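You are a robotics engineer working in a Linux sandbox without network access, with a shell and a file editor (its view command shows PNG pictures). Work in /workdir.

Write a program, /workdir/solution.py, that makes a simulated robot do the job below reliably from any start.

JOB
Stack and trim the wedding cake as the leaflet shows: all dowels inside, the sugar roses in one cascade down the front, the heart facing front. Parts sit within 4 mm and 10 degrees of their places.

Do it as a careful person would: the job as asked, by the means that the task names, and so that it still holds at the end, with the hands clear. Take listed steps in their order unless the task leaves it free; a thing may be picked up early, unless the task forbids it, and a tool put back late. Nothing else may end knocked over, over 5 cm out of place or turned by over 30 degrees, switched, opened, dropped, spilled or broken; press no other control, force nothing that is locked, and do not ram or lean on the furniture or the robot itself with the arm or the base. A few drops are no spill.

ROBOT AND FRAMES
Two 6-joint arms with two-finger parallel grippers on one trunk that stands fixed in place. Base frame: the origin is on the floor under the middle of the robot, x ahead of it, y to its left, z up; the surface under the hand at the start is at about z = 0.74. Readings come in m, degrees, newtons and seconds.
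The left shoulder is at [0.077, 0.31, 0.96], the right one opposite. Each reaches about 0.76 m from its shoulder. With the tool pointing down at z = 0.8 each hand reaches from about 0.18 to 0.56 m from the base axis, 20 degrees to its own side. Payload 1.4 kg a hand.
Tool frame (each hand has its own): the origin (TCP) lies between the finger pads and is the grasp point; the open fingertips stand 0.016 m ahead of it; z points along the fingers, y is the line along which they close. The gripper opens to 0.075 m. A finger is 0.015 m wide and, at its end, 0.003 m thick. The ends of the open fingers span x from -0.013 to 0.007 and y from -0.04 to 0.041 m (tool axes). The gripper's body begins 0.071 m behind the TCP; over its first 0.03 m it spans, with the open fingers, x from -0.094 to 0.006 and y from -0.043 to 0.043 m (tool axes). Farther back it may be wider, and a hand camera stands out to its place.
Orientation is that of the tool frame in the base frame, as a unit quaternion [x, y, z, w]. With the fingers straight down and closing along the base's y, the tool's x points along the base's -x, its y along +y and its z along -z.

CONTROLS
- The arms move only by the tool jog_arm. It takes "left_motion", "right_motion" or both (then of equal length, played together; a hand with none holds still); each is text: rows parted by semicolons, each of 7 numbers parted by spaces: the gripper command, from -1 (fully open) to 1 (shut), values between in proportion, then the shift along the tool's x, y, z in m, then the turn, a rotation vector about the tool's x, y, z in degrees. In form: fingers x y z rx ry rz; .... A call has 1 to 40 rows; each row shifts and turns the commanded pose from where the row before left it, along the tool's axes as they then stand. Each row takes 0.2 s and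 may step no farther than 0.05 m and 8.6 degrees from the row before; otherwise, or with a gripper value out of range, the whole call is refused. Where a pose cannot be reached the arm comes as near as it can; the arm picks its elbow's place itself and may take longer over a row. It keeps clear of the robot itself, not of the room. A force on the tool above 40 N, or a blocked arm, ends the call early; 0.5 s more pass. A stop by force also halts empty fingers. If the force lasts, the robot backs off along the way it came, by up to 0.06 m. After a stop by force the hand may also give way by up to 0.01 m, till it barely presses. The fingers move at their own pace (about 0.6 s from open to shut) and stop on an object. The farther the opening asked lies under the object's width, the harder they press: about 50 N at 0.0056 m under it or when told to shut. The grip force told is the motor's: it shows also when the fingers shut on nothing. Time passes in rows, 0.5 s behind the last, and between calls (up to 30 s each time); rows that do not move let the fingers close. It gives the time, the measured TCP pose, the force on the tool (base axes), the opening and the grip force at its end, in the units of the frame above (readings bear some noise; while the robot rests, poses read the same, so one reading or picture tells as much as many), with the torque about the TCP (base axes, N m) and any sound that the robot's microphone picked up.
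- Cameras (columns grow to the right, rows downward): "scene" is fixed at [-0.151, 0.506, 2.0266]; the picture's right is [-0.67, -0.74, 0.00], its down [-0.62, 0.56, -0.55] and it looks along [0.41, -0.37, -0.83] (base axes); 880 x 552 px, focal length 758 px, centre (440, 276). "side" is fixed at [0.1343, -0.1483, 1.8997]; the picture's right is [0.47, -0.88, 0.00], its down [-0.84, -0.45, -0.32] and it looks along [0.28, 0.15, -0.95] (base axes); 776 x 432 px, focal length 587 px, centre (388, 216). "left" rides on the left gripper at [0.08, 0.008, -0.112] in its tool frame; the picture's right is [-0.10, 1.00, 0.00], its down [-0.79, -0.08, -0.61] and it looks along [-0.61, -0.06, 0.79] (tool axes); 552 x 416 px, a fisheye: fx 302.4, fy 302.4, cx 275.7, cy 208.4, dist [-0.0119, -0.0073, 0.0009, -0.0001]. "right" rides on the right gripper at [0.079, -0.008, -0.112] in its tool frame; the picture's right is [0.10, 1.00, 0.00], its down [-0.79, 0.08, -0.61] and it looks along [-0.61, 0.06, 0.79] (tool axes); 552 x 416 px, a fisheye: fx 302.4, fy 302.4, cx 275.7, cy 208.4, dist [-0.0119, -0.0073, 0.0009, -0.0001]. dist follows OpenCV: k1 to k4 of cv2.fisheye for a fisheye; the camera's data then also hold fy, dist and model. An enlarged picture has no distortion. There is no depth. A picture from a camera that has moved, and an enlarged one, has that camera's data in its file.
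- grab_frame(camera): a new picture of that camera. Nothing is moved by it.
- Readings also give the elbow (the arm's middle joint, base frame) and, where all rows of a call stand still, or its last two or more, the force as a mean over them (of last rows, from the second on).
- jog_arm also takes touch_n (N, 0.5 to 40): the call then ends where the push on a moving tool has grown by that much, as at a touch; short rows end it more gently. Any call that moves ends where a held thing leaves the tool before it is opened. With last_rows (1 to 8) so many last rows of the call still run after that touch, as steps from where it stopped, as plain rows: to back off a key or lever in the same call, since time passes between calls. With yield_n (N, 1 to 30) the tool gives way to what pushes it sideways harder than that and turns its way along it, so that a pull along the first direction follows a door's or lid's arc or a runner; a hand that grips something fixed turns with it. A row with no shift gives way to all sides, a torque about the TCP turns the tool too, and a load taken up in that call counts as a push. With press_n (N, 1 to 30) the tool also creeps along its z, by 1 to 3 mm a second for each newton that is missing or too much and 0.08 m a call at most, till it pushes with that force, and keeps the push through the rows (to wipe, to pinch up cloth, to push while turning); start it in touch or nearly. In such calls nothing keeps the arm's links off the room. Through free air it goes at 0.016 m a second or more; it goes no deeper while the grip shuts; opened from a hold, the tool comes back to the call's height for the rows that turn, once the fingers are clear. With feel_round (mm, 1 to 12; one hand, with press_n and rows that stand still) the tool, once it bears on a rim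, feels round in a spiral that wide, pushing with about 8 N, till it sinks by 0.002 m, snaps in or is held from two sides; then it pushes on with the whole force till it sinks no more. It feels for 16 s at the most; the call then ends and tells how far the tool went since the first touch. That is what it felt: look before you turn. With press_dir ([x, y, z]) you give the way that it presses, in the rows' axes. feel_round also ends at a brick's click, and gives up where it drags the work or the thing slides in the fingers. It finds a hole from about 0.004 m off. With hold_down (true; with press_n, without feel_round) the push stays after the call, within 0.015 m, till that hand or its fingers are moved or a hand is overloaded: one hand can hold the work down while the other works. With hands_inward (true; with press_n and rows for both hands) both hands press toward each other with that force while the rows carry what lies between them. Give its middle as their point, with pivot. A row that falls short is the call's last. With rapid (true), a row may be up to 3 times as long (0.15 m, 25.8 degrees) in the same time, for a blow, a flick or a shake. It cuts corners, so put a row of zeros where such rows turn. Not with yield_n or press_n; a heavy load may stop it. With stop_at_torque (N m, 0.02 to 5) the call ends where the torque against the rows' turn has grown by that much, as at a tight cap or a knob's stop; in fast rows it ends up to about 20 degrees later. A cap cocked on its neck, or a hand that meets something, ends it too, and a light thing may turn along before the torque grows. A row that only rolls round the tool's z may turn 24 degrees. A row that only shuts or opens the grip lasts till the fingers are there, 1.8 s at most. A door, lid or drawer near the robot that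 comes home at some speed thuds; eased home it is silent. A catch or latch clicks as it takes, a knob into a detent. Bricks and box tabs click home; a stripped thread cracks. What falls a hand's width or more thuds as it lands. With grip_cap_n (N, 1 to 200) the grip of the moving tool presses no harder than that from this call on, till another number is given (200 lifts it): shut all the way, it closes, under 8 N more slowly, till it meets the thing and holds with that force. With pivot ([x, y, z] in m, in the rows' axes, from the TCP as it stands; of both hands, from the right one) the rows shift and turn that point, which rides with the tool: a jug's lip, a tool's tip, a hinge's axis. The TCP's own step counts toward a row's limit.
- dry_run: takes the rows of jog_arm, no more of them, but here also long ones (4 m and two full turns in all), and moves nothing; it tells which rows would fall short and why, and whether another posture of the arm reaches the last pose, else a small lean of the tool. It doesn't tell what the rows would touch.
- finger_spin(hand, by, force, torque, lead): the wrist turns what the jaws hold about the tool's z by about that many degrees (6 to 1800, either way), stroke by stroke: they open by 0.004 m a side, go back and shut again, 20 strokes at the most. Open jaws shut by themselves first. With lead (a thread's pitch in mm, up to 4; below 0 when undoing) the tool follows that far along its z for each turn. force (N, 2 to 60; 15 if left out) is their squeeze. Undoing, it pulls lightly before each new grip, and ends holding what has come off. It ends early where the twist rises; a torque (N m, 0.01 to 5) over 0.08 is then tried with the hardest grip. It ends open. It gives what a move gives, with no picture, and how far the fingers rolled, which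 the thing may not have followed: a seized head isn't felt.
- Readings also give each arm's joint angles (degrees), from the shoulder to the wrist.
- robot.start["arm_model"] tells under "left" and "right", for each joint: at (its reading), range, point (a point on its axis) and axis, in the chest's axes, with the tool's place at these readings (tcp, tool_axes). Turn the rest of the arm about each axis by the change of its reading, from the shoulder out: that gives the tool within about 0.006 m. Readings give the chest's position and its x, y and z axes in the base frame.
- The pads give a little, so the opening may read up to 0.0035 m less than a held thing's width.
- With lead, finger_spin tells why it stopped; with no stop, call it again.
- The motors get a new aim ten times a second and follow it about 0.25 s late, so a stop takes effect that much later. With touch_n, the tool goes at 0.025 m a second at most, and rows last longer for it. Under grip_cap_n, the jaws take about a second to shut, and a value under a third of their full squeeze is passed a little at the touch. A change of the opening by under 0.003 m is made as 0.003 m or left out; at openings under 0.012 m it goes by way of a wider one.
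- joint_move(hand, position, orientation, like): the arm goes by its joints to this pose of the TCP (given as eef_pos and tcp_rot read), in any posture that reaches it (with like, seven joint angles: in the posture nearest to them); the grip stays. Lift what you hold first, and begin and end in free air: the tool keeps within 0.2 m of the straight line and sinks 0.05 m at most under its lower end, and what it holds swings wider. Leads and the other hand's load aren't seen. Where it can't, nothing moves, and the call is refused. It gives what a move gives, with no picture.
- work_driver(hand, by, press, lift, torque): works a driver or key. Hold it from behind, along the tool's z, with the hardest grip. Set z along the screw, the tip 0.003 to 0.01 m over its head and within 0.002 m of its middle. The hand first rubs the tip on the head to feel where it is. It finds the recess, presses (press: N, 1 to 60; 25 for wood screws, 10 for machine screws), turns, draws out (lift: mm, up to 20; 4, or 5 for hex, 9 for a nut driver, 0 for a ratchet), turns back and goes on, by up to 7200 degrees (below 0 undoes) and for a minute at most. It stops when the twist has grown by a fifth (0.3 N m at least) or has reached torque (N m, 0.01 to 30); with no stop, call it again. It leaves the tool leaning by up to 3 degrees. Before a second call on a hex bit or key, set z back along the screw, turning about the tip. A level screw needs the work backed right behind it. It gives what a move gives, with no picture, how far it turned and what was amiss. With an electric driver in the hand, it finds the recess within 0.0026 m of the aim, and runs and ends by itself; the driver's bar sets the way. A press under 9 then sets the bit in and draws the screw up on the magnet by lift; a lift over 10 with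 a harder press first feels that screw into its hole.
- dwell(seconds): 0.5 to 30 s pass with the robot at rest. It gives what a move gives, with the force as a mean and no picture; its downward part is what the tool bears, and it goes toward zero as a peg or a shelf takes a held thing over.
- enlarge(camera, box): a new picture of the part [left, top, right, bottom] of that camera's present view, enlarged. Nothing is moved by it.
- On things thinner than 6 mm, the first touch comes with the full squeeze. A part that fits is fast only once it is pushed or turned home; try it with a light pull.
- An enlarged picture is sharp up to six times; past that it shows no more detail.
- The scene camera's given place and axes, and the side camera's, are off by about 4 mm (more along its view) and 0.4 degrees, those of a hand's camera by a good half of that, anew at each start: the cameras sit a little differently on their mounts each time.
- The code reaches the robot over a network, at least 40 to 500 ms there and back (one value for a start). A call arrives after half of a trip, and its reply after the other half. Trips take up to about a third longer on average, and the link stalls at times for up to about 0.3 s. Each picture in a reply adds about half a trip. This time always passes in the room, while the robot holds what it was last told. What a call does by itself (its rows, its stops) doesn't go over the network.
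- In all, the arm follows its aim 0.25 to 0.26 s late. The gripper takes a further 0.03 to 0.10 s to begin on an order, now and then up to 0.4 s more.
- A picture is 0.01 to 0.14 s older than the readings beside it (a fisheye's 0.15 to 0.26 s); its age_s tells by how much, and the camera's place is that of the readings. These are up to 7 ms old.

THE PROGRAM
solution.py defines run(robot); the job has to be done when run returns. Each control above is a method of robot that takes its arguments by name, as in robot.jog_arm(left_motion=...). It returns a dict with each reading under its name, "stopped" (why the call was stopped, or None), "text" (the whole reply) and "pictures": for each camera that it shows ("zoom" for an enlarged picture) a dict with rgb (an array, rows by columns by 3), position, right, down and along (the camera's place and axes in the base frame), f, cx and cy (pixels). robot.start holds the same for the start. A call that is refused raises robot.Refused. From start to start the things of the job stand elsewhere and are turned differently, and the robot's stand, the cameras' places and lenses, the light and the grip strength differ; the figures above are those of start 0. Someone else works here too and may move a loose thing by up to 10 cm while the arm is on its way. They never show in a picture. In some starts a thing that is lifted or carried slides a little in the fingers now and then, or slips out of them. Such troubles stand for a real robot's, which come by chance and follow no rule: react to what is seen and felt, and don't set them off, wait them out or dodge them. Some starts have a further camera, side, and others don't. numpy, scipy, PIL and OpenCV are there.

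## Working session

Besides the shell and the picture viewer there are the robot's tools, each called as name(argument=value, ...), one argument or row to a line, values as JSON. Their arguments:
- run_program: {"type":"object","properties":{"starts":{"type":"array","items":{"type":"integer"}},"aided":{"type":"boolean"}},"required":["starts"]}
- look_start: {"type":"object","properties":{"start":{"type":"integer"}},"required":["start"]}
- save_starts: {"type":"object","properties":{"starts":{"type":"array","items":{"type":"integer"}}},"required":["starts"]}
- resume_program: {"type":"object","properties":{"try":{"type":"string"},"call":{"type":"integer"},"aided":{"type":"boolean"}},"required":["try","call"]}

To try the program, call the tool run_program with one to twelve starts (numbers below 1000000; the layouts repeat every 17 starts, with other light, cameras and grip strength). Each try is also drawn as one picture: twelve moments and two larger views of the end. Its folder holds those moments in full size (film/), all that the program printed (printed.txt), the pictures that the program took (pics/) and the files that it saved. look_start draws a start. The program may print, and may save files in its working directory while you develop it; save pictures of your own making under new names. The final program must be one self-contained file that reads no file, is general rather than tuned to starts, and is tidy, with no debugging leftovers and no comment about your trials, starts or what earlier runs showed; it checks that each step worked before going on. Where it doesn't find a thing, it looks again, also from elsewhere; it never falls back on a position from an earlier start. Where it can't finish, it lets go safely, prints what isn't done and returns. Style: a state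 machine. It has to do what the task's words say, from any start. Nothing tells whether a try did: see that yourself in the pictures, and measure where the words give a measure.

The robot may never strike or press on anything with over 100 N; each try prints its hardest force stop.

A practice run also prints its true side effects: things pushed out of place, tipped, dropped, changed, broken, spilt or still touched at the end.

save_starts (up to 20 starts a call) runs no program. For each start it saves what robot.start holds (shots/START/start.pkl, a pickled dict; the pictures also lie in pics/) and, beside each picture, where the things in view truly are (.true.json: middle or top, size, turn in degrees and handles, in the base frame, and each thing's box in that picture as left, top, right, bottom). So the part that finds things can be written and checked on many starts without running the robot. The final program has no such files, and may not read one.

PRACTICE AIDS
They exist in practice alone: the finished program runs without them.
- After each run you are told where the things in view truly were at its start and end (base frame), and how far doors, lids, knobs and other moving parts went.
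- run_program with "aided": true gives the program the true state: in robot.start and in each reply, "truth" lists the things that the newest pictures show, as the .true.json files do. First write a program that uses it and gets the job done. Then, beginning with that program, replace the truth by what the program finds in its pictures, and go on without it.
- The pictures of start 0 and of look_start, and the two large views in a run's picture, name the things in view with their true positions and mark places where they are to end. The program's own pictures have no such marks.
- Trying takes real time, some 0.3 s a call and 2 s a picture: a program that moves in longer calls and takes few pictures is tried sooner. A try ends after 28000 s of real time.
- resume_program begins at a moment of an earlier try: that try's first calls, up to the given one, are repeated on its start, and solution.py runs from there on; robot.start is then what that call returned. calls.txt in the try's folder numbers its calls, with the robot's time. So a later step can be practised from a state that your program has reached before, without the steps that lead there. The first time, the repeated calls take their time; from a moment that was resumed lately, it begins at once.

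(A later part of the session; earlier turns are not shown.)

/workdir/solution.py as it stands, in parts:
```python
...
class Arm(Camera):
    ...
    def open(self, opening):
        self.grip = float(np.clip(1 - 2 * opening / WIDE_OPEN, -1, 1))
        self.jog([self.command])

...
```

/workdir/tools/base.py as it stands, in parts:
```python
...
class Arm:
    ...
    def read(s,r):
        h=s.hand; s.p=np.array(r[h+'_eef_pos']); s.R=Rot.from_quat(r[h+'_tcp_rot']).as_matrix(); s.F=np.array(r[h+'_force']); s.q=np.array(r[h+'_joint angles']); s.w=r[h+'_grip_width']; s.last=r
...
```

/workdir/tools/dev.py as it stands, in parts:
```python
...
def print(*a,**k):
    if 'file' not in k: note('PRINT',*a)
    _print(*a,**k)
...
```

run_program(
  starts=[1213,1214,1215,1216,1217,1218,1219,1220,1221,1222,1223,1224],
)

```text
start 1213: the program ran to its end; ended at 916 s after 623 calls; force stops 0; side effects: none; picture: runs/062_start1213/film.png
truly, at the start (base frame, m): long dowel middle [0.549, 0.301, 0.786], turned -86.0 degrees; long dowel middle [0.552, 0.251, 0.786], turned -86.0 degrees; long dowel middle [0.556, 0.201, 0.786], turned -86.0 degrees; long dowel middle [0.559, 0.151, 0.786], turned -86.0 degrees; medium cake tier middle [0.324, 0.238, 0.786], turned -18.0 degrees; short dowel middle [0.501, 0.272, 0.777], turned -86.0 degrees; short dowel middle [0.504, 0.223, 0.777], turned -86.0 degrees; short dowel middle [0.507, 0.173, 0.777], turned -86.0 degrees; small cake tier middle [0.374, -0.364, 0.78], turned 82.0 degrees; blue sugar rose middle [0.532, -0.226, 0.775], turned -76.0 degrees; pink sugar rose middle [0.546, -0.285, 0.775], turned -76.0 degrees; blue sugar rose middle [0.56, -0.343, 0.775], turned -76.0 degrees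; pink sugar rose middle [0.487, -0.268, 0.775], turned -76.0 degrees; blue sugar rose middle [0.501, -0.326, 0.775], turned -76.0 degrees; heart topper middle [0.251, -0.439, 0.78], turned 58.0 degrees; sugar flower block middle [0.52, -0.291, 0.754], turned -76.0 degrees
truly, at the end (base frame, m): long dowel middle [0.368, -0.017, 0.812], turned -132.0 degrees; long dowel middle [0.433, -0.083, 0.812], turned -130.0 degrees; long dowel middle [0.432, -0.017, 0.812], turned -111.0 degrees; long dowel middle [0.368, -0.082, 0.812], turned -121.0 degrees; medium cake tier middle [0.4, -0.05, 0.896], turned -91.0 degrees; short dowel middle [0.386, -0.024, 0.883], turned -137.0 degrees; short dowel middle [0.429, -0.05, 0.883], turned -106.0 degrees; short dowel middle [0.385, -0.074, 0.883], turned -170.0 degrees; small cake tier middle [0.401, -0.05, 0.952], turned 178.0 degrees; blue sugar rose middle [0.362, -0.093, 0.909], turned -30.0 degrees; pink sugar rose middle [0.342, -0.055, 0.909], turned -70.0 degrees; blue sugar rose middle [0.351, 0.024, 0.847], turned -111.0 degrees; pink sugar rose middle [0.322, -0.011, 0.847], turned -100.0 degrees; blue sugar rose middle [0.312, -0.056, 0.847], turned -65.0 degrees; heart topper middle [0.4, -0.05, 1.008], turned -92.0 degrees; sugar flower block middle [0.518, -0.291, 0.754], turned -76.0 degrees
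The cake is finished.

start 1214: the program ran to its end; ended at 874 s after 680 calls; force stops 0; side effects: none; picture: runs/062_start1214/film.png
truly, at the start (base frame, m): long dowel middle [0.527, 0.374, 0.786], turned -93.0 degrees; long dowel middle [0.524, 0.324, 0.786], turned -93.0 degrees; long dowel middle [0.522, 0.274, 0.786], turned -93.0 degrees; long dowel middle [0.519, 0.224, 0.786], turned -93.0 degrees; medium cake tier middle [0.352, 0.268, 0.786], turned -174.0 degrees; short dowel middle [0.476, 0.352, 0.777], turned -93.0 degrees; short dowel middle [0.473, 0.302, 0.777], turned -93.0 degrees; short dowel middle [0.471, 0.252, 0.777], turned -93.0 degrees; small cake tier middle [0.392, -0.224, 0.78], turned -102.0 degrees; blue sugar rose middle [0.573, -0.135, 0.775], turned -91.0 degrees; pink sugar rose middle [0.572, -0.195, 0.775], turned -91.0 degrees; blue sugar rose middle [0.571, -0.255, 0.775], turned -91.0 degrees; pink sugar rose middle [0.518, -0.164, 0.775], turned -91.0 degrees; blue sugar rose middle [0.517, -0.224, 0.775], turned -91.0 degrees; heart topper middle [0.615, -0.325, 0.78], turned -160.0 degrees; large cake tier middle [0.4, 0.05, 0.81], turned -90.0 degrees
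truly, at the end (base frame, m): long dowel middle [0.432, 0.083, 0.812], turned -133.0 degrees; long dowel middle [0.367, 0.018, 0.812], turned -138.0 degrees; long dowel middle [0.433, 0.017, 0.812], turned -119.0 degrees; long dowel middle [0.368, 0.083, 0.812], turned -119.0 degrees; medium cake tier middle [0.4, 0.05, 0.896], turned -91.0 degrees; short dowel middle [0.429, 0.049, 0.883], turned -132.0 degrees; short dowel middle [0.386, 0.075, 0.883], turned -147.0 degrees; small cake tier middle [0.4, 0.05, 0.952], turned -91.0 degrees; blue sugar rose middle [0.362, 0.007, 0.909], turned -61.0 degrees; pink sugar rose middle [0.32, 0.088, 0.847], turned -120.0 degrees; blue sugar rose middle [0.312, 0.044, 0.847], turned -94.0 degrees; pink sugar rose middle [0.342, 0.046, 0.909], turned -101.0 degrees; blue sugar rose middle [0.351, 0.123, 0.847], turned -103.0 degrees; heart topper middle [0.4, 0.05, 1.008], turned -91.0 degrees; dowel block middle [0.497, 0.3, 0.754], turned -93.0 degrees
The cake is finished.

start 1215: the program ran to its end; ended at 957 s after 633 calls; force stops 0; side effects: none; picture: runs/062_start1215/film.png
truly, at the start (base frame, m): long dowel middle [0.595, 0.25, 0.786], turned -100.0 degrees; long dowel middle [0.586, 0.201, 0.786], turned -100.0 degrees; long dowel middle [0.577, 0.151, 0.786], turned -100.0 degrees; long dowel middle [0.569, 0.102, 0.786], turned -100.0 degrees; medium cake tier middle [0.339, 0.18, 0.786], turned -43.0 degrees; short dowel middle [0.542, 0.234, 0.777], turned -100.0 degrees; short dowel middle [0.533, 0.185, 0.777], turned -100.0 degrees; short dowel middle [0.524, 0.136, 0.777], turned -100.0 degrees; small cake tier middle [0.27, -0.43, 0.78], turned 175.0 degrees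; blue sugar rose middle [0.482, -0.295, 0.775], turned -73.0 degrees; pink sugar rose middle [0.499, -0.353, 0.775], turned -73.0 degrees; blue sugar rose middle [0.516, -0.41, 0.775], turned -73.0 degrees; pink sugar rose middle [0.439, -0.339, 0.775], turned -73.0 degrees; blue sugar rose middle [0.456, -0.397, 0.775], turned -73.0 degrees; heart topper middle [0.567, -0.543, 0.78], turned 126.0 degrees; large cake tier middle [0.45, -0.1, 0.81], turned -90.0 degrees
truly, at the end (base frame, m): long dowel middle [0.417, -0.067, 0.812], turned -138.0 degrees; long dowel middle [0.483, -0.133, 0.812], turned -150.0 degrees; long dowel middle [0.417, -0.132, 0.812], turned -129.0 degrees; long dowel middle [0.482, -0.068, 0.812], turned -122.0 degrees; medium cake tier middle [0.45, -0.1, 0.896], turned -88.0 degrees; short dowel middle [0.437, -0.125, 0.883], turned -120.0 degrees; short dowel middle [0.434, -0.076, 0.883], turned -148.0 degrees; short dowel middle [0.479, -0.099, 0.883], turned -105.0 degrees; small cake tier middle [0.45, -0.099, 0.952], turned -177.0 degrees; blue sugar rose middle [0.415, -0.146, 0.909], turned -18.0 degrees; pink sugar rose middle [0.393, -0.108, 0.909], turned -59.0 degrees; blue sugar rose middle [0.401, -0.027, 0.847], turned -100.0 degrees; pink sugar rose middle [0.371, -0.062, 0.847], turned -90.0 degrees; blue sugar rose middle [0.362, -0.106, 0.847], turned -59.0 degrees; heart topper middle [0.451, -0.099, 1.008], turned 93.0 degrees; sugar flower block middle [0.471, -0.36, 0.754], turned -73.0 degrees
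The cake is finished.

start 1216: the program ran to its end; ended at 901 s after 632 calls; force stops 0; side effects: none; picture: runs/062_start1216/film.png
truly, at the start (base frame, m): long dowel middle [0.577, 0.265, 0.786], turned -96.0 degrees; long dowel middle [0.572, 0.215, 0.786], turned -96.0 degrees; long dowel middle [0.567, 0.165, 0.786], turned -96.0 degrees; long dowel middle [0.563, 0.116, 0.786], turned -96.0 degrees; medium cake tier middle [0.354, 0.316, 0.786], turned 144.0 degrees; short dowel middle [0.525, 0.245, 0.777], turned -96.0 degrees; short dowel middle [0.52, 0.195, 0.777], turned -96.0 degrees; short dowel middle [0.515, 0.145, 0.777], turned -96.0 degrees; small cake tier middle [0.613, -0.457, 0.78], turned -5.0 degrees; blue sugar rose middle [0.575, -0.24, 0.775], turned -95.0 degrees; pink sugar rose middle [0.569, -0.3, 0.775], turned -95.0 degrees; blue sugar rose middle [0.564, -0.36, 0.775], turned -95.0 degrees; pink sugar rose middle [0.518, -0.265, 0.775], turned -95.0 degrees; blue sugar rose middle [0.513, -0.325, 0.775], turned -95.0 degrees; heart topper middle [0.327, -0.346, 0.78], turned 7.0 degrees; sugar flower block middle [0.543, -0.298, 0.754], turned -95.0 degrees
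truly, at the end (base frame, m): long dowel middle [0.483, -0.018, 0.812], turned -130.0 degrees; long dowel middle [0.417, -0.083, 0.812], turned -136.0 degrees; long dowel middle [0.483, -0.083, 0.812], turned -133.0 degrees; long dowel middle [0.417, -0.018, 0.812], turned -120.0 degrees; medium cake tier middle [0.45, -0.05, 0.896], turned -90.0 degrees; short dowel middle [0.48, -0.05, 0.883], turned -120.0 degrees; short dowel middle [0.436, -0.026, 0.883], turned -139.0 degrees; short dowel middle [0.435, -0.075, 0.883], turned -87.0 degrees; small cake tier middle [0.451, -0.05, 0.952], turned 90.0 degrees; blue sugar rose middle [0.363, -0.056, 0.847], turned -100.0 degrees; pink sugar rose middle [0.393, -0.056, 0.909], turned -80.0 degrees; blue sugar rose middle [0.401, 0.023, 0.847], turned -130.0 degrees; pink sugar rose middle [0.371, -0.012, 0.847], turned -121.0 degrees; blue sugar rose middle [0.414, -0.094, 0.909], turned -30.0 degrees; heart topper middle [0.451, -0.05, 1.008], turned 90.0 degrees; sugar flower block middle [0.541, -0.297, 0.754], turned -94.0 degrees
The cake is finished.

start 1217: the program ran to its end; ended at 853 s after 588 calls; force stops 0; side effects: none; picture: runs/062_start1217/film.png
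truly, at the start (base frame, m): long dowel middle [0.529, 0.393, 0.786], turned -75.0 degrees; long dowel middle [0.542, 0.345, 0.786], turned -75.0 degrees; long dowel middle [0.554, 0.297, 0.786], turned -75.0 degrees; long dowel middle [0.567, 0.248, 0.786], turned -75.0 degrees; medium cake tier middle [0.291, 0.289, 0.786], turned 48.0 degrees; short dowel middle [0.487, 0.357, 0.777], turned -75.0 degrees; short dowel middle [0.5, 0.308, 0.777], turned -75.0 degrees; short dowel middle [0.512, 0.26, 0.777], turned -75.0 degrees; small cake tier middle [0.345, -0.392, 0.78], turned -111.0 degrees; blue sugar rose middle [0.54, -0.109, 0.775], turned -89.0 degrees; pink sugar rose middle [0.541, -0.169, 0.775], turned -89.0 degrees; blue sugar rose middle [0.542, -0.229, 0.775], turned -89.0 degrees; pink sugar rose middle [0.486, -0.14, 0.775], turned -89.0 degrees; blue sugar rose middle [0.487, -0.2, 0.775], turned -89.0 degrees; heart topper middle [0.375, -0.162, 0.78], turned 52.0 degrees; sugar flower block middle [0.514, -0.169, 0.754], turned -89.0 degrees
truly, at the end (base frame, m): long dowel middle [0.369, 0.083, 0.812], turned -134.0 degrees; long dowel middle [0.434, 0.019, 0.812], turned -105.0 degrees; long dowel middle [0.433, 0.083, 0.812], turned -103.0 degrees; long dowel middle [0.369, 0.018, 0.812], turned -109.0 degrees; medium cake tier middle [0.401, 0.051, 0.896], turned -91.0 degrees; short dowel middle [0.385, 0.026, 0.883], turned -163.0 degrees; short dowel middle [0.386, 0.077, 0.883], turned -133.0 degrees; short dowel middle [0.429, 0.051, 0.883], turned -101.0 degrees; small cake tier middle [0.4, 0.051, 0.952], turned -88.0 degrees; blue sugar rose middle [0.362, 0.006, 0.909], turned -71.0 degrees; pink sugar rose middle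 [0.343, 0.045, 0.909], turned -100.0 degrees; blue sugar rose middle [0.314, 0.045, 0.847], turned -90.0 degrees; pink sugar rose middle [0.323, 0.09, 0.847], turned -91.0 degrees; blue sugar rose middle [0.352, 0.124, 0.847], turned -102.0 degrees; heart topper middle [0.4, 0.051, 1.008], turned 91.0 degrees; dowel block middle [0.524, 0.315, 0.754], turned -75.0 degrees
The cake is finished.

start 1218: the program ran to its end; ended at 1179 s after 653 calls; force stops 0; side effects: none; picture: runs/062_start1218/film.png
truly, at the start (base frame, m): long dowel middle [0.543, 0.22, 0.786], turned -62.0 degrees; long dowel middle [0.566, 0.176, 0.786], turned -62.0 degrees; long dowel middle [0.59, 0.132, 0.786], turned -62.0 degrees; long dowel middle [0.613, 0.088, 0.786], turned -62.0 degrees; medium cake tier middle [0.353, 0.223, 0.786], turned 117.0 degrees; short dowel middle [0.511, 0.175, 0.777], turned -62.0 degrees; short dowel middle [0.534, 0.131, 0.777], turned -62.0 degrees; short dowel middle [0.558, 0.087, 0.777], turned -62.0 degrees; small cake tier middle [0.324, -0.382, 0.78], turned 177.0 degrees; blue sugar rose middle [0.607, -0.285, 0.775], turned -88.0 degrees; pink sugar rose middle [0.608, -0.345, 0.775], turned -88.0 degrees; blue sugar rose middle [0.61, -0.405, 0.775], turned -88.0 degrees; pink sugar rose middle [0.553, -0.316, 0.775], turned -88.0 degrees; blue sugar rose middle [0.555, -0.376, 0.775], turned -88.0 degrees; heart topper middle [0.472, -0.432, 0.78], turned -93.0 degrees; large cake tier middle [0.45, -0.1, 0.81], turned -90.0 degrees
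truly, at the end (base frame, m): long dowel middle [0.417, -0.133, 0.812], turned -99.0 degrees; long dowel middle [0.482, -0.132, 0.812], turned -135.0 degrees; long dowel middle [0.482, -0.068, 0.812], turned -81.0 degrees; long dowel middle [0.417, -0.067, 0.812], turned -90.0 degrees; medium cake tier middle [0.45, -0.1, 0.896], turned -89.0 degrees; short dowel middle [0.479, -0.1, 0.883], turned -69.0 degrees; short dowel middle [0.436, -0.125, 0.883], turned -29.0 degrees; short dowel middle [0.435, -0.075, 0.883], turned -105.0 degrees; small cake tier middle [0.451, -0.1, 0.952], turned -89.0 degrees; blue sugar rose middle [0.401, -0.027, 0.847], turned -130.0 degrees; pink sugar rose middle [0.393, -0.107, 0.909], turned -69.0 degrees; blue sugar rose middle [0.413, -0.145, 0.909], turned -9.0 degrees; pink sugar rose middle [0.37, -0.062, 0.847], turned -110.0 degrees; blue sugar rose middle [0.363, -0.106, 0.847], turned -80.0 degrees; heart topper middle [0.451, -0.099, 1.008], turned -89.0 degrees; sugar flower block middle [0.578, -0.345, 0.754], turned -88.0 degrees
The cake is finished.

start 1219: the program ran to its end; ended at 986 s after 661 calls; force stops 0; side effects: none; picture: runs/062_start1219/film.png
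truly, at the start (base frame, m): long dowel middle [0.601, 0.268, 0.786], turned -90.0 degrees; long dowel middle [0.601, 0.218, 0.786], turned -90.0 degrees; long dowel middle [0.601, 0.168, 0.786], turned -90.0 degrees; long dowel middle [0.601, 0.118, 0.786], turned -90.0 degrees; medium cake tier middle [0.395, 0.119, 0.786], turned 97.0 degrees; short dowel middle [0.551, 0.243, 0.777], turned -90.0 degrees; short dowel middle [0.551, 0.193, 0.777], turned -90.0 degrees; short dowel middle [0.551, 0.143, 0.777], turned -90.0 degrees; small cake tier middle [0.316, -0.386, 0.78], turned -1.0 degrees; blue sugar rose middle [0.571, -0.317, 0.775], turned -77.0 degrees; pink sugar rose middle [0.584, -0.375, 0.775], turned -77.0 degrees; blue sugar rose middle [0.598, -0.433, 0.775], turned -77.0 degrees; pink sugar rose middle [0.525, -0.358, 0.775], turned -77.0 degrees; blue sugar rose middle [0.539, -0.417, 0.775], turned -77.0 degrees; heart topper middle [0.424, -0.276, 0.78], turned 161.0 degrees; sugar flower block middle [0.558, -0.381, 0.754], turned -77.0 degrees
truly, at the end (base frame, m): long dowel middle [0.482, -0.068, 0.812], turned -131.0 degrees; long dowel middle [0.483, -0.132, 0.812], turned -133.0 degrees; medium cake tier middle [0.45, -0.1, 0.896], turned -89.0 degrees; small cake tier middle [0.451, -0.099, 0.952], turned 92.0 degrees; blue sugar rose middle [0.414, -0.145, 0.909], turned -29.0 degrees; pink sugar rose middle [0.371, -0.062, 0.847], turned -90.0 degrees; blue sugar rose middle [0.4, -0.027, 0.847], turned -100.0 degrees; pink sugar rose middle [0.394, -0.107, 0.909], turned -59.0 degrees; blue sugar rose middle [0.362, -0.106, 0.847], turned -60.0 degrees; heart topper middle [0.451, -0.099, 1.008], turned -89.0 degrees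; sugar flower block middle [0.557, -0.381, 0.754], turned -76.0 degrees; large cake tier middle [0.45, -0.1, 0.81], turned -90.0 degrees
The cake is finished.

start 1220: the program ran to its end; ended at 858 s after 656 calls; force stops 0; side effects: none; picture: runs/062_start1220/film.png
truly, at the start (base frame, m): long dowel middle [0.477, 0.302, 0.786], turned -79.0 degrees; long dowel middle [0.487, 0.253, 0.786], turned -79.0 degrees; long dowel middle [0.496, 0.204, 0.786], turned -79.0 degrees; long dowel middle [0.505, 0.155, 0.786], turned -79.0 degrees; medium cake tier middle [0.272, 0.156, 0.786], turned 89.0 degrees; short dowel middle [0.433, 0.269, 0.777], turned -79.0 degrees; short dowel middle [0.442, 0.22, 0.777], turned -79.0 degrees; short dowel middle [0.451, 0.17, 0.777], turned -79.0 degrees; small cake tier middle [0.396, -0.544, 0.78], turned -47.0 degrees; blue sugar rose middle [0.451, -0.249, 0.775], turned -99.0 degrees; pink sugar rose middle [0.441, -0.308, 0.775], turned -99.0 degrees; blue sugar rose middle [0.432, -0.367, 0.775], turned -99.0 degrees; pink sugar rose middle [0.393, -0.27, 0.775], turned -99.0 degrees; blue sugar rose middle [0.383, -0.329, 0.775], turned -99.0 degrees; heart topper middle [0.265, -0.412, 0.78], turned 87.0 degrees; large cake tier middle [0.4, -0.05, 0.81], turned -90.0 degrees
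truly, at the end (base frame, m): long dowel middle [0.433, -0.083, 0.812], turned -130.0 degrees; long dowel middle [0.432, -0.017, 0.812], turned -111.0 degrees; long dowel middle [0.368, -0.083, 0.812], turned -121.0 degrees; long dowel middle [0.368, -0.017, 0.812], turned -106.0 degrees; medium cake tier middle [0.4, -0.05, 0.896], turned -89.0 degrees; short dowel middle [0.386, -0.025, 0.883], turned -134.0 degrees; short dowel middle [0.385, -0.075, 0.883], turned -163.0 degrees; short dowel middle [0.428, -0.049, 0.883], turned -89.0 degrees; small cake tier middle [0.4, -0.049, 0.952], turned 2.0 degrees; blue sugar rose middle [0.313, -0.056, 0.847], turned -105.0 degrees; pink sugar rose middle [0.321, -0.012, 0.847], turned -120.0 degrees; blue sugar rose middle [0.351, 0.023, 0.847], turned -120.0 degrees; pink sugar rose middle [0.344, -0.057, 0.909], turned -69.0 degrees; blue sugar rose middle [0.363, -0.094, 0.909], turned -11.0 degrees; heart topper middle [0.4, -0.049, 1.008], turned -88.0 degrees; sugar flower block middle [0.415, -0.303, 0.754], turned -99.0 degrees
The cake is finished.

start 1221: the program ran to its end; ended at 861 s after 657 calls; force stops 0; side effects: none; picture: runs/062_start1221/film.png
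truly, at the start (base frame, m): long dowel middle [0.598, 0.313, 0.786], turned -97.0 degrees; long dowel middle [0.592, 0.263, 0.786], turned -97.0 degrees; long dowel middle [0.585, 0.213, 0.786], turned -97.0 degrees; long dowel middle [0.579, 0.164, 0.786], turned -97.0 degrees; medium cake tier middle [0.352, 0.265, 0.786], turned 6.0 degrees; short dowel middle [0.545, 0.294, 0.777], turned -97.0 degrees; short dowel middle [0.539, 0.245, 0.777], turned -97.0 degrees; short dowel middle [0.532, 0.195, 0.777], turned -97.0 degrees; small cake tier middle [0.764, -0.307, 0.78], turned -170.0 degrees; blue sugar rose middle [0.557, -0.225, 0.775], turned -89.0 degrees; pink sugar rose middle [0.558, -0.285, 0.775], turned -89.0 degrees; blue sugar rose middle [0.559, -0.345, 0.775], turned -89.0 degrees; pink sugar rose middle [0.503, -0.256, 0.775], turned -89.0 degrees; blue sugar rose middle [0.504, -0.316, 0.775], turned -89.0 degrees; heart topper middle [0.414, -0.312, 0.78], turned 125.0 degrees; sugar flower block middle [0.531, -0.285, 0.754], turned -89.0 degrees
truly, at the end (base frame, m): long dowel middle [0.482, -0.082, 0.812], turned -165.0 degrees; long dowel middle [0.482, -0.017, 0.812], turned -132.0 degrees; long dowel middle [0.418, -0.018, 0.812], turned -131.0 degrees; long dowel middle [0.418, -0.083, 0.812], turned -130.0 degrees; medium cake tier middle [0.45, -0.049, 0.896], turned -91.0 degrees; short dowel middle [0.436, -0.074, 0.883], turned -111.0 degrees; short dowel middle [0.479, -0.05, 0.883], turned -121.0 degrees; short dowel middle [0.436, -0.024, 0.883], turned -134.0 degrees; small cake tier middle [0.451, -0.049, 0.952], turned -92.0 degrees; blue sugar rose middle [0.401, 0.023, 0.847], turned -141.0 degrees; pink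 sugar rose middle [0.393, -0.055, 0.909], turned -71.0 degrees; blue sugar rose middle [0.414, -0.093, 0.909], turned -51.0 degrees; pink sugar rose middle [0.37, -0.012, 0.847], turned -106.0 degrees; blue sugar rose middle [0.362, -0.057, 0.847], turned -80.0 degrees; heart topper middle [0.45, -0.049, 1.008], turned -91.0 degrees; sugar flower block middle [0.529, -0.285, 0.754], turned -88.0 degrees
The cake is finished.

start 1222: the program ran to its end; ended at 823 s after 575 calls; force stops 0; side effects: none; picture: runs/062_start1222/film.png
truly, at the start (base frame, m): long dowel middle [0.555, 0.382, 0.786], turned -70.0 degrees; long dowel middle [0.572, 0.335, 0.786], turned -70.0 degrees; long dowel middle [0.588, 0.288, 0.786], turned -70.0 degrees; long dowel middle [0.605, 0.241, 0.786], turned -70.0 degrees; medium cake tier middle [0.373, 0.23, 0.786], turned -109.0 degrees; short dowel middle [0.516, 0.341, 0.777], turned -70.0 degrees; short dowel middle [0.533, 0.294, 0.777], turned -70.0 degrees; short dowel middle [0.55, 0.247, 0.777], turned -70.0 degrees; small cake tier middle [0.318, -0.101, 0.78], turned -5.0 degrees; blue sugar rose middle [0.491, -0.2, 0.775], turned -81.0 degrees; pink sugar rose middle [0.5, -0.26, 0.775], turned -81.0 degrees; blue sugar rose middle [0.51, -0.319, 0.775], turned -81.0 degrees; pink sugar rose middle [0.442, -0.239, 0.775], turned -81.0 degrees; blue sugar rose middle [0.452, -0.298, 0.775], turned -81.0 degrees; heart topper middle [0.575, -0.428, 0.78], turned 86.0 degrees; large cake tier middle [0.5, 0.0, 0.81], turned -90.0 degrees
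truly, at the end (base frame, m): long dowel middle [0.533, -0.032, 0.812], turned -102.0 degrees; long dowel middle [0.533, 0.032, 0.812], turned -108.0 degrees; long dowel middle [0.468, -0.032, 0.812], turned -108.0 degrees; long dowel middle [0.467, 0.032, 0.812], turned -90.0 degrees; medium cake tier middle [0.5, 0.0, 0.896], turned -91.0 degrees; short dowel middle [0.529, -0.001, 0.883], turned -98.0 degrees; short dowel middle [0.486, -0.024, 0.883], turned -81.0 degrees; short dowel middle [0.486, 0.025, 0.883], turned -120.0 degrees; small cake tier middle [0.501, 0.001, 0.952], turned -1.0 degrees; blue sugar rose middle [0.451, 0.073, 0.847], turned -101.0 degrees; pink sugar rose middle [0.443, -0.004, 0.909], turned -72.0 degrees; blue sugar rose middle [0.464, -0.042, 0.909], turned -25.0 degrees; pink sugar rose middle [0.421, 0.038, 0.847], turned -110.0 degrees; blue sugar rose middle [0.412, -0.006, 0.847], turned -70.0 degrees; heart topper middle [0.501, 0.0, 1.008], turned 90.0 degrees; sugar flower block middle [0.473, -0.263, 0.754], turned -80.0 degrees
The cake is finished.

start 1223: the program ran to its end; ended at 911 s after 703 calls; force stops 0; side effects: none; picture: runs/062_start1223/film.png
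truly, at the start (base frame, m): long dowel middle [0.562, 0.363, 0.786], turned -80.0 degrees; long dowel middle [0.571, 0.313, 0.786], turned -80.0 degrees; long dowel middle [0.58, 0.264, 0.786], turned -80.0 degrees; long dowel middle [0.588, 0.215, 0.786], turned -80.0 degrees; medium cake tier middle [0.382, 0.274, 0.786], turned 109.0 degrees; short dowel middle [0.517, 0.329, 0.777], turned -80.0 degrees; short dowel middle [0.526, 0.28, 0.777], turned -80.0 degrees; short dowel middle [0.535, 0.231, 0.777], turned -80.0 degrees; small cake tier middle [0.309, -0.422, 0.78], turned 128.0 degrees; blue sugar rose middle [0.551, -0.231, 0.775], turned -84.0 degrees; pink sugar rose middle [0.557, -0.291, 0.775], turned -84.0 degrees; blue sugar rose middle [0.563, -0.351, 0.775], turned -84.0 degrees; pink sugar rose middle [0.5, -0.267, 0.775], turned -84.0 degrees; blue sugar rose middle [0.506, -0.326, 0.775], turned -84.0 degrees; heart topper middle [0.357, -0.157, 0.78], turned -176.0 degrees; sugar flower block middle [0.53, -0.294, 0.754], turned -84.0 degrees
truly, at the end (base frame, m): long dowel middle [0.483, 0.033, 0.812], turned -119.0 degrees; long dowel middle [0.483, -0.032, 0.812], turned -104.0 degrees; long dowel middle [0.418, -0.032, 0.812], turned -125.0 degrees; long dowel middle [0.419, 0.033, 0.812], turned -104.0 degrees; medium cake tier middle [0.451, 0.001, 0.896], turned -91.0 degrees; short dowel middle [0.437, 0.026, 0.883], turned -137.0 degrees; short dowel middle [0.479, 0.0, 0.883], turned -111.0 degrees; short dowel middle [0.435, -0.024, 0.883], turned -79.0 degrees; small cake tier middle [0.451, 0.001, 0.952], turned -91.0 degrees; blue sugar rose middle [0.402, 0.074, 0.847], turned -139.0 degrees; pink sugar rose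 middle [0.393, -0.004, 0.909], turned -81.0 degrees; blue sugar rose middle [0.412, -0.042, 0.909], turned -30.0 degrees; pink sugar rose middle [0.371, 0.04, 0.847], turned -111.0 degrees; blue sugar rose middle [0.364, -0.004, 0.847], turned -80.0 degrees; heart topper middle [0.451, 0.001, 1.008], turned -91.0 degrees; sugar flower block middle [0.529, -0.294, 0.754], turned -84.0 degrees
The cake is finished.

start 1224: the program ran to its end; ended at 867 s after 701 calls; force stops 0; side effects: none; picture: runs/062_start1224/film.png
truly, at the start (base frame, m): long dowel middle [0.578, 0.251, 0.786], turned -82.0 degrees; long dowel middle [0.585, 0.202, 0.786], turned -82.0 degrees; long dowel middle [0.592, 0.152, 0.786], turned -82.0 degrees; long dowel middle [0.599, 0.103, 0.786], turned -82.0 degrees; medium cake tier middle [0.388, 0.21, 0.786], turned 90.0 degrees; short dowel middle [0.532, 0.219, 0.777], turned -82.0 degrees; short dowel middle [0.539, 0.17, 0.777], turned -82.0 degrees; short dowel middle [0.546, 0.12, 0.777], turned -82.0 degrees; small cake tier middle [0.375, -0.352, 0.78], turned -147.0 degrees; blue sugar rose middle [0.599, -0.29, 0.775], turned -96.0 degrees; pink sugar rose middle [0.592, -0.349, 0.775], turned -96.0 degrees; blue sugar rose middle [0.586, -0.409, 0.775], turned -96.0 degrees; pink sugar rose middle [0.542, -0.314, 0.775], turned -96.0 degrees; blue sugar rose middle [0.535, -0.373, 0.775], turned -96.0 degrees; heart topper middle [0.457, -0.537, 0.78], turned 138.0 degrees; sugar flower block middle [0.565, -0.346, 0.754], turned -96.0 degrees
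truly, at the end (base frame, m): long dowel middle [0.482, -0.133, 0.812], turned -120.0 degrees; long dowel middle [0.483, -0.067, 0.812], turned -110.0 degrees; long dowel middle [0.417, -0.132, 0.812], turned -124.0 degrees; long dowel middle [0.418, -0.067, 0.812], turned -104.0 degrees; medium cake tier middle [0.45, -0.1, 0.896], turned -90.0 degrees; short dowel middle [0.479, -0.101, 0.883], turned -105.0 degrees; short dowel middle [0.436, -0.076, 0.883], turned -135.0 degrees; short dowel middle [0.435, -0.126, 0.883], turned -46.0 degrees; small cake tier middle [0.451, -0.1, 0.952], turned -90.0 degrees; blue sugar rose middle [0.361, -0.106, 0.847], turned -100.0 degrees; pink sugar rose middle [0.37, -0.062, 0.847], turned -105.0 degrees; blue sugar rose middle [0.413, -0.144, 0.909], turned -29.0 degrees; pink sugar rose middle [0.393, -0.106, 0.909], turned -91.0 degrees; blue sugar rose middle [0.401, -0.027, 0.847], turned -131.0 degrees; heart topper middle [0.45, -0.101, 1.008], turned -91.0 degrees; sugar flower block middle [0.562, -0.346, 0.754], turned -98.0 degrees
The cake is finished.
```

View /workdir/runs/062_start1219/film.png

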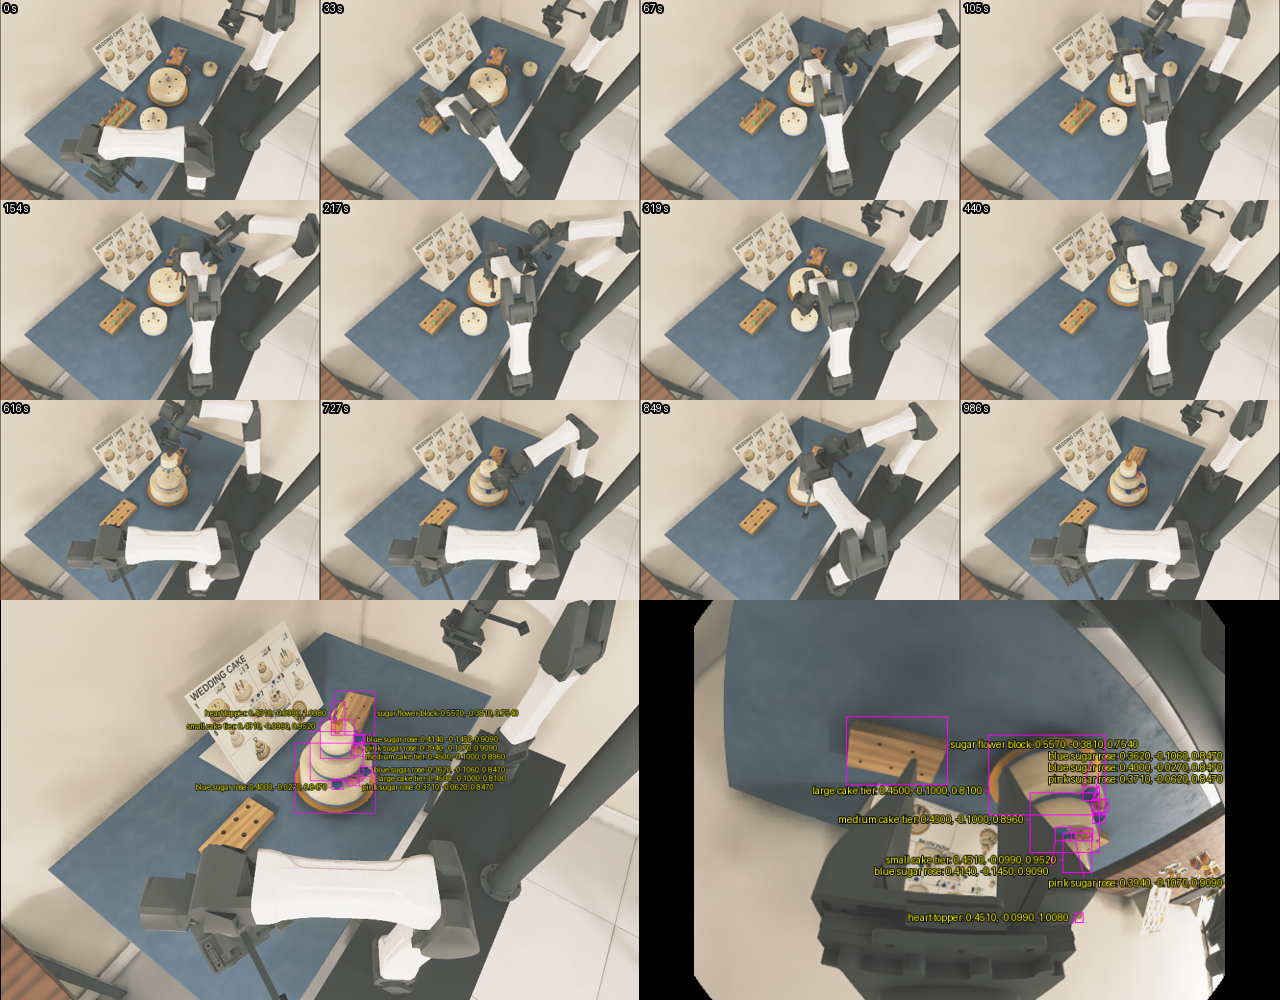

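View /workdir/runs/062_start1214/film.png

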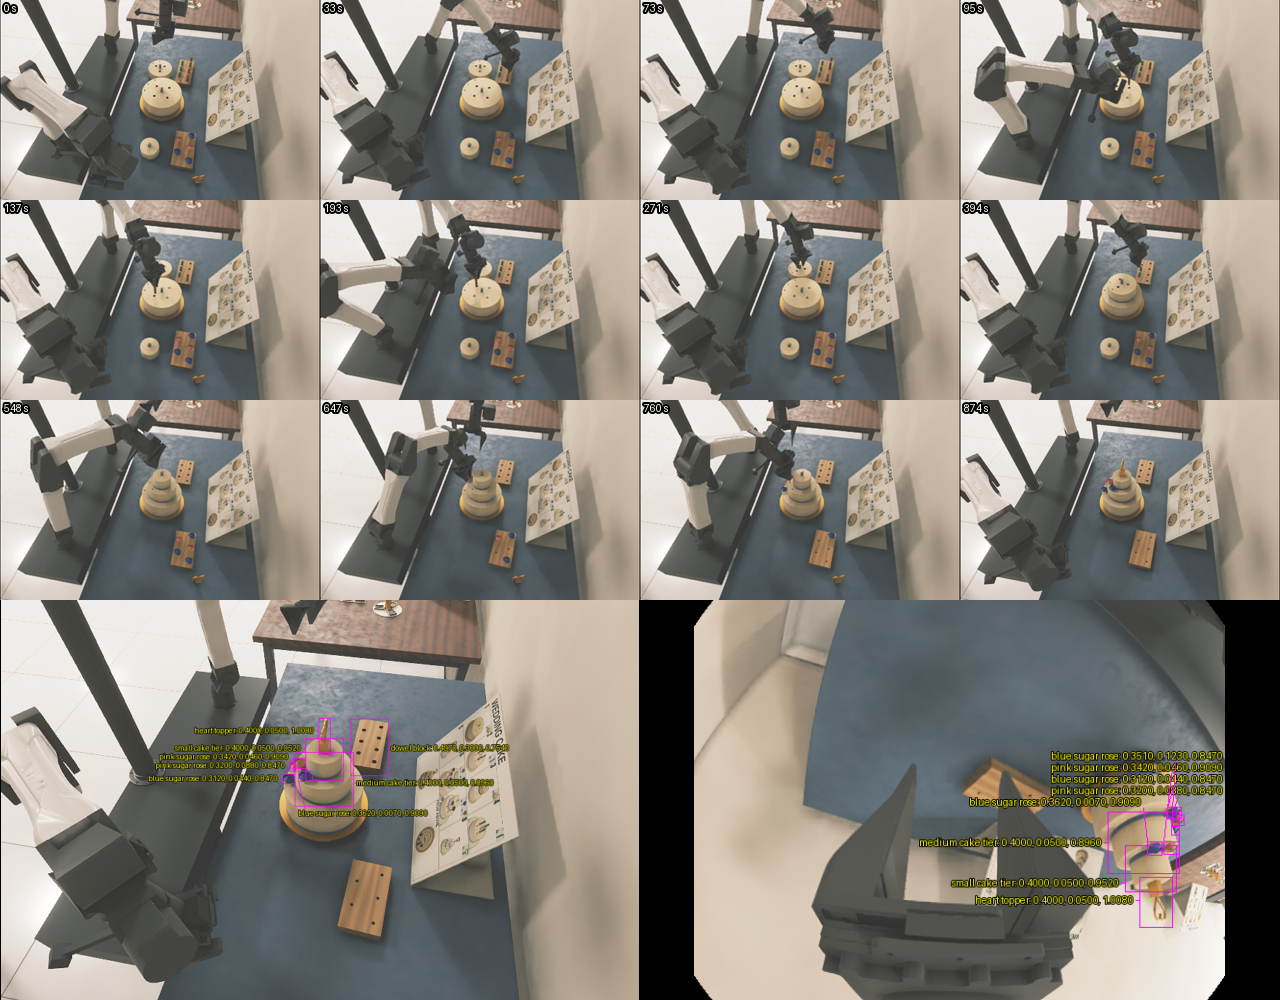

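```bash
cd /workdir && ls -la solution.py && md5sum solution.py && wc -l solution.py && python tools/lint.py; python -c "import ast,sys; ast.parse(open('solution.py').read()); print('parses')"; echo ---; grep -n -i -E "open\(|pickle|imwrite|imread|np\.load|np\.save|truth|\.json|TODO|debug|start [0-9]+|trial" solution.py | head -20; echo ---; sed -n 1,60p solution.py; ls -dt tries/* runs/* 2>/dev/null | head -5
```

```text
-rw-r--r-- 1 agent agent 95340 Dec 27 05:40 solution.py
3d1ec9baee95d8609ec8ac9e564be46d  solution.py
1841 solution.py
never read: []
undefined: set() 1842 lines
parses
---
560:def best_of(*trials):
562:    return max(trials, key=lambda trial: trial[1])
824:        trial = self.match(change @ offset)
825:        return trial if trial.qualities.sum() > match.qualities.sum() + 0.15 else match
1082:    def open(self, opening):
1437:            view, trials = view.moved(cake.pose @ inverse(placed)).behind([arm.gripper() for arm in self.arms]), []
1442:                trials.append((placed, quality - 0.1 * bool(turn), turn))
1443:            placed, quality, turn = best_of(*trials)
1494:        self.todo, self.missing = self.world.leaflet_steps(), []
1572:        watcher.open(WIDE_OPEN)
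1641:        if not self.todo:
1643:        world, slot = self.world, self.todo[0]
1646:            alike = [later for later in self.todo[1:] if (later.kind, later.host) == (slot.kind, slot.host)]
1676:        arm.open(self.hold.opening)
1769:            arm.open(arm.opening + 0.0005)
1770:        arm.open(max(self.hold.width + 0.009, 0.03) if slot.is_hole else self.hold.opening)
1793:        if slot is self.todo[0]:
1795:            self.todo.pop(0)
1812:            arm.open(max(arm.opening, self.hold.opening))
1815:            arm.open(WIDE_OPEN)
---
import copy
import itertools
from collections import namedtuple

import cv2
import numpy as np
from numpy.linalg import inv as inverse
from scipy.spatial import ConvexHull
from scipy.spatial.transform import Rotation

# ----------------------------------------------------------------------------------------------
# Geometry (metres and degrees; a pose is a 4 x 4 matrix)
# ----------------------------------------------------------------------------------------------
MM = 0.001
UP = np.array([0.0, 0.0, 1.0])


def pose(position=(0, 0, 0), axes=None):
    matrix = np.eye(4)
    matrix[:3, 3] = position
    if axes is not None:
        matrix[:3, :3] = axes
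    return matrix


def turned(vector):
    """The rotation matrix of a rotation vector in degrees."""
    return cv2.Rodrigues(np.radians(np.asarray(vector, float)))[0]


def turn_of(axes):
    """The rotation vector in degrees of a rotation matrix."""
    return np.degrees(Rotation.from_matrix(axes).as_rotvec())


def yawed(angle):
    return pose(axes=turned(UP * angle))


def upright(position, yaw=0.0):
    return pose(position, turned(UP * yaw))


def raised(matrix, height):
    return pose(height * UP) @ matrix


def nudged(matrix, change):
    """Shifted by the first three numbers, and turned about its own origin by the next three (base axes)."""
    return pose(matrix[:3, 3] + change[:3], turned(change[3:6]) @ matrix[:3, :3])


def stretched(scales):
    """Scales along the two diagonals between x and y."""
    diagonals = yawed(45)
    return diagonals @ np.diag([*scales, 1, 1]) @ diagonals.T


def carry(matrix, points):
    return np.asarray(points, float) @ matrix[:3, :3].T + matrix[:3, 3]
runs/062_start1218
runs/062_start1219
runs/062_start1224
runs/062_start1223
runs/062_start1216
```

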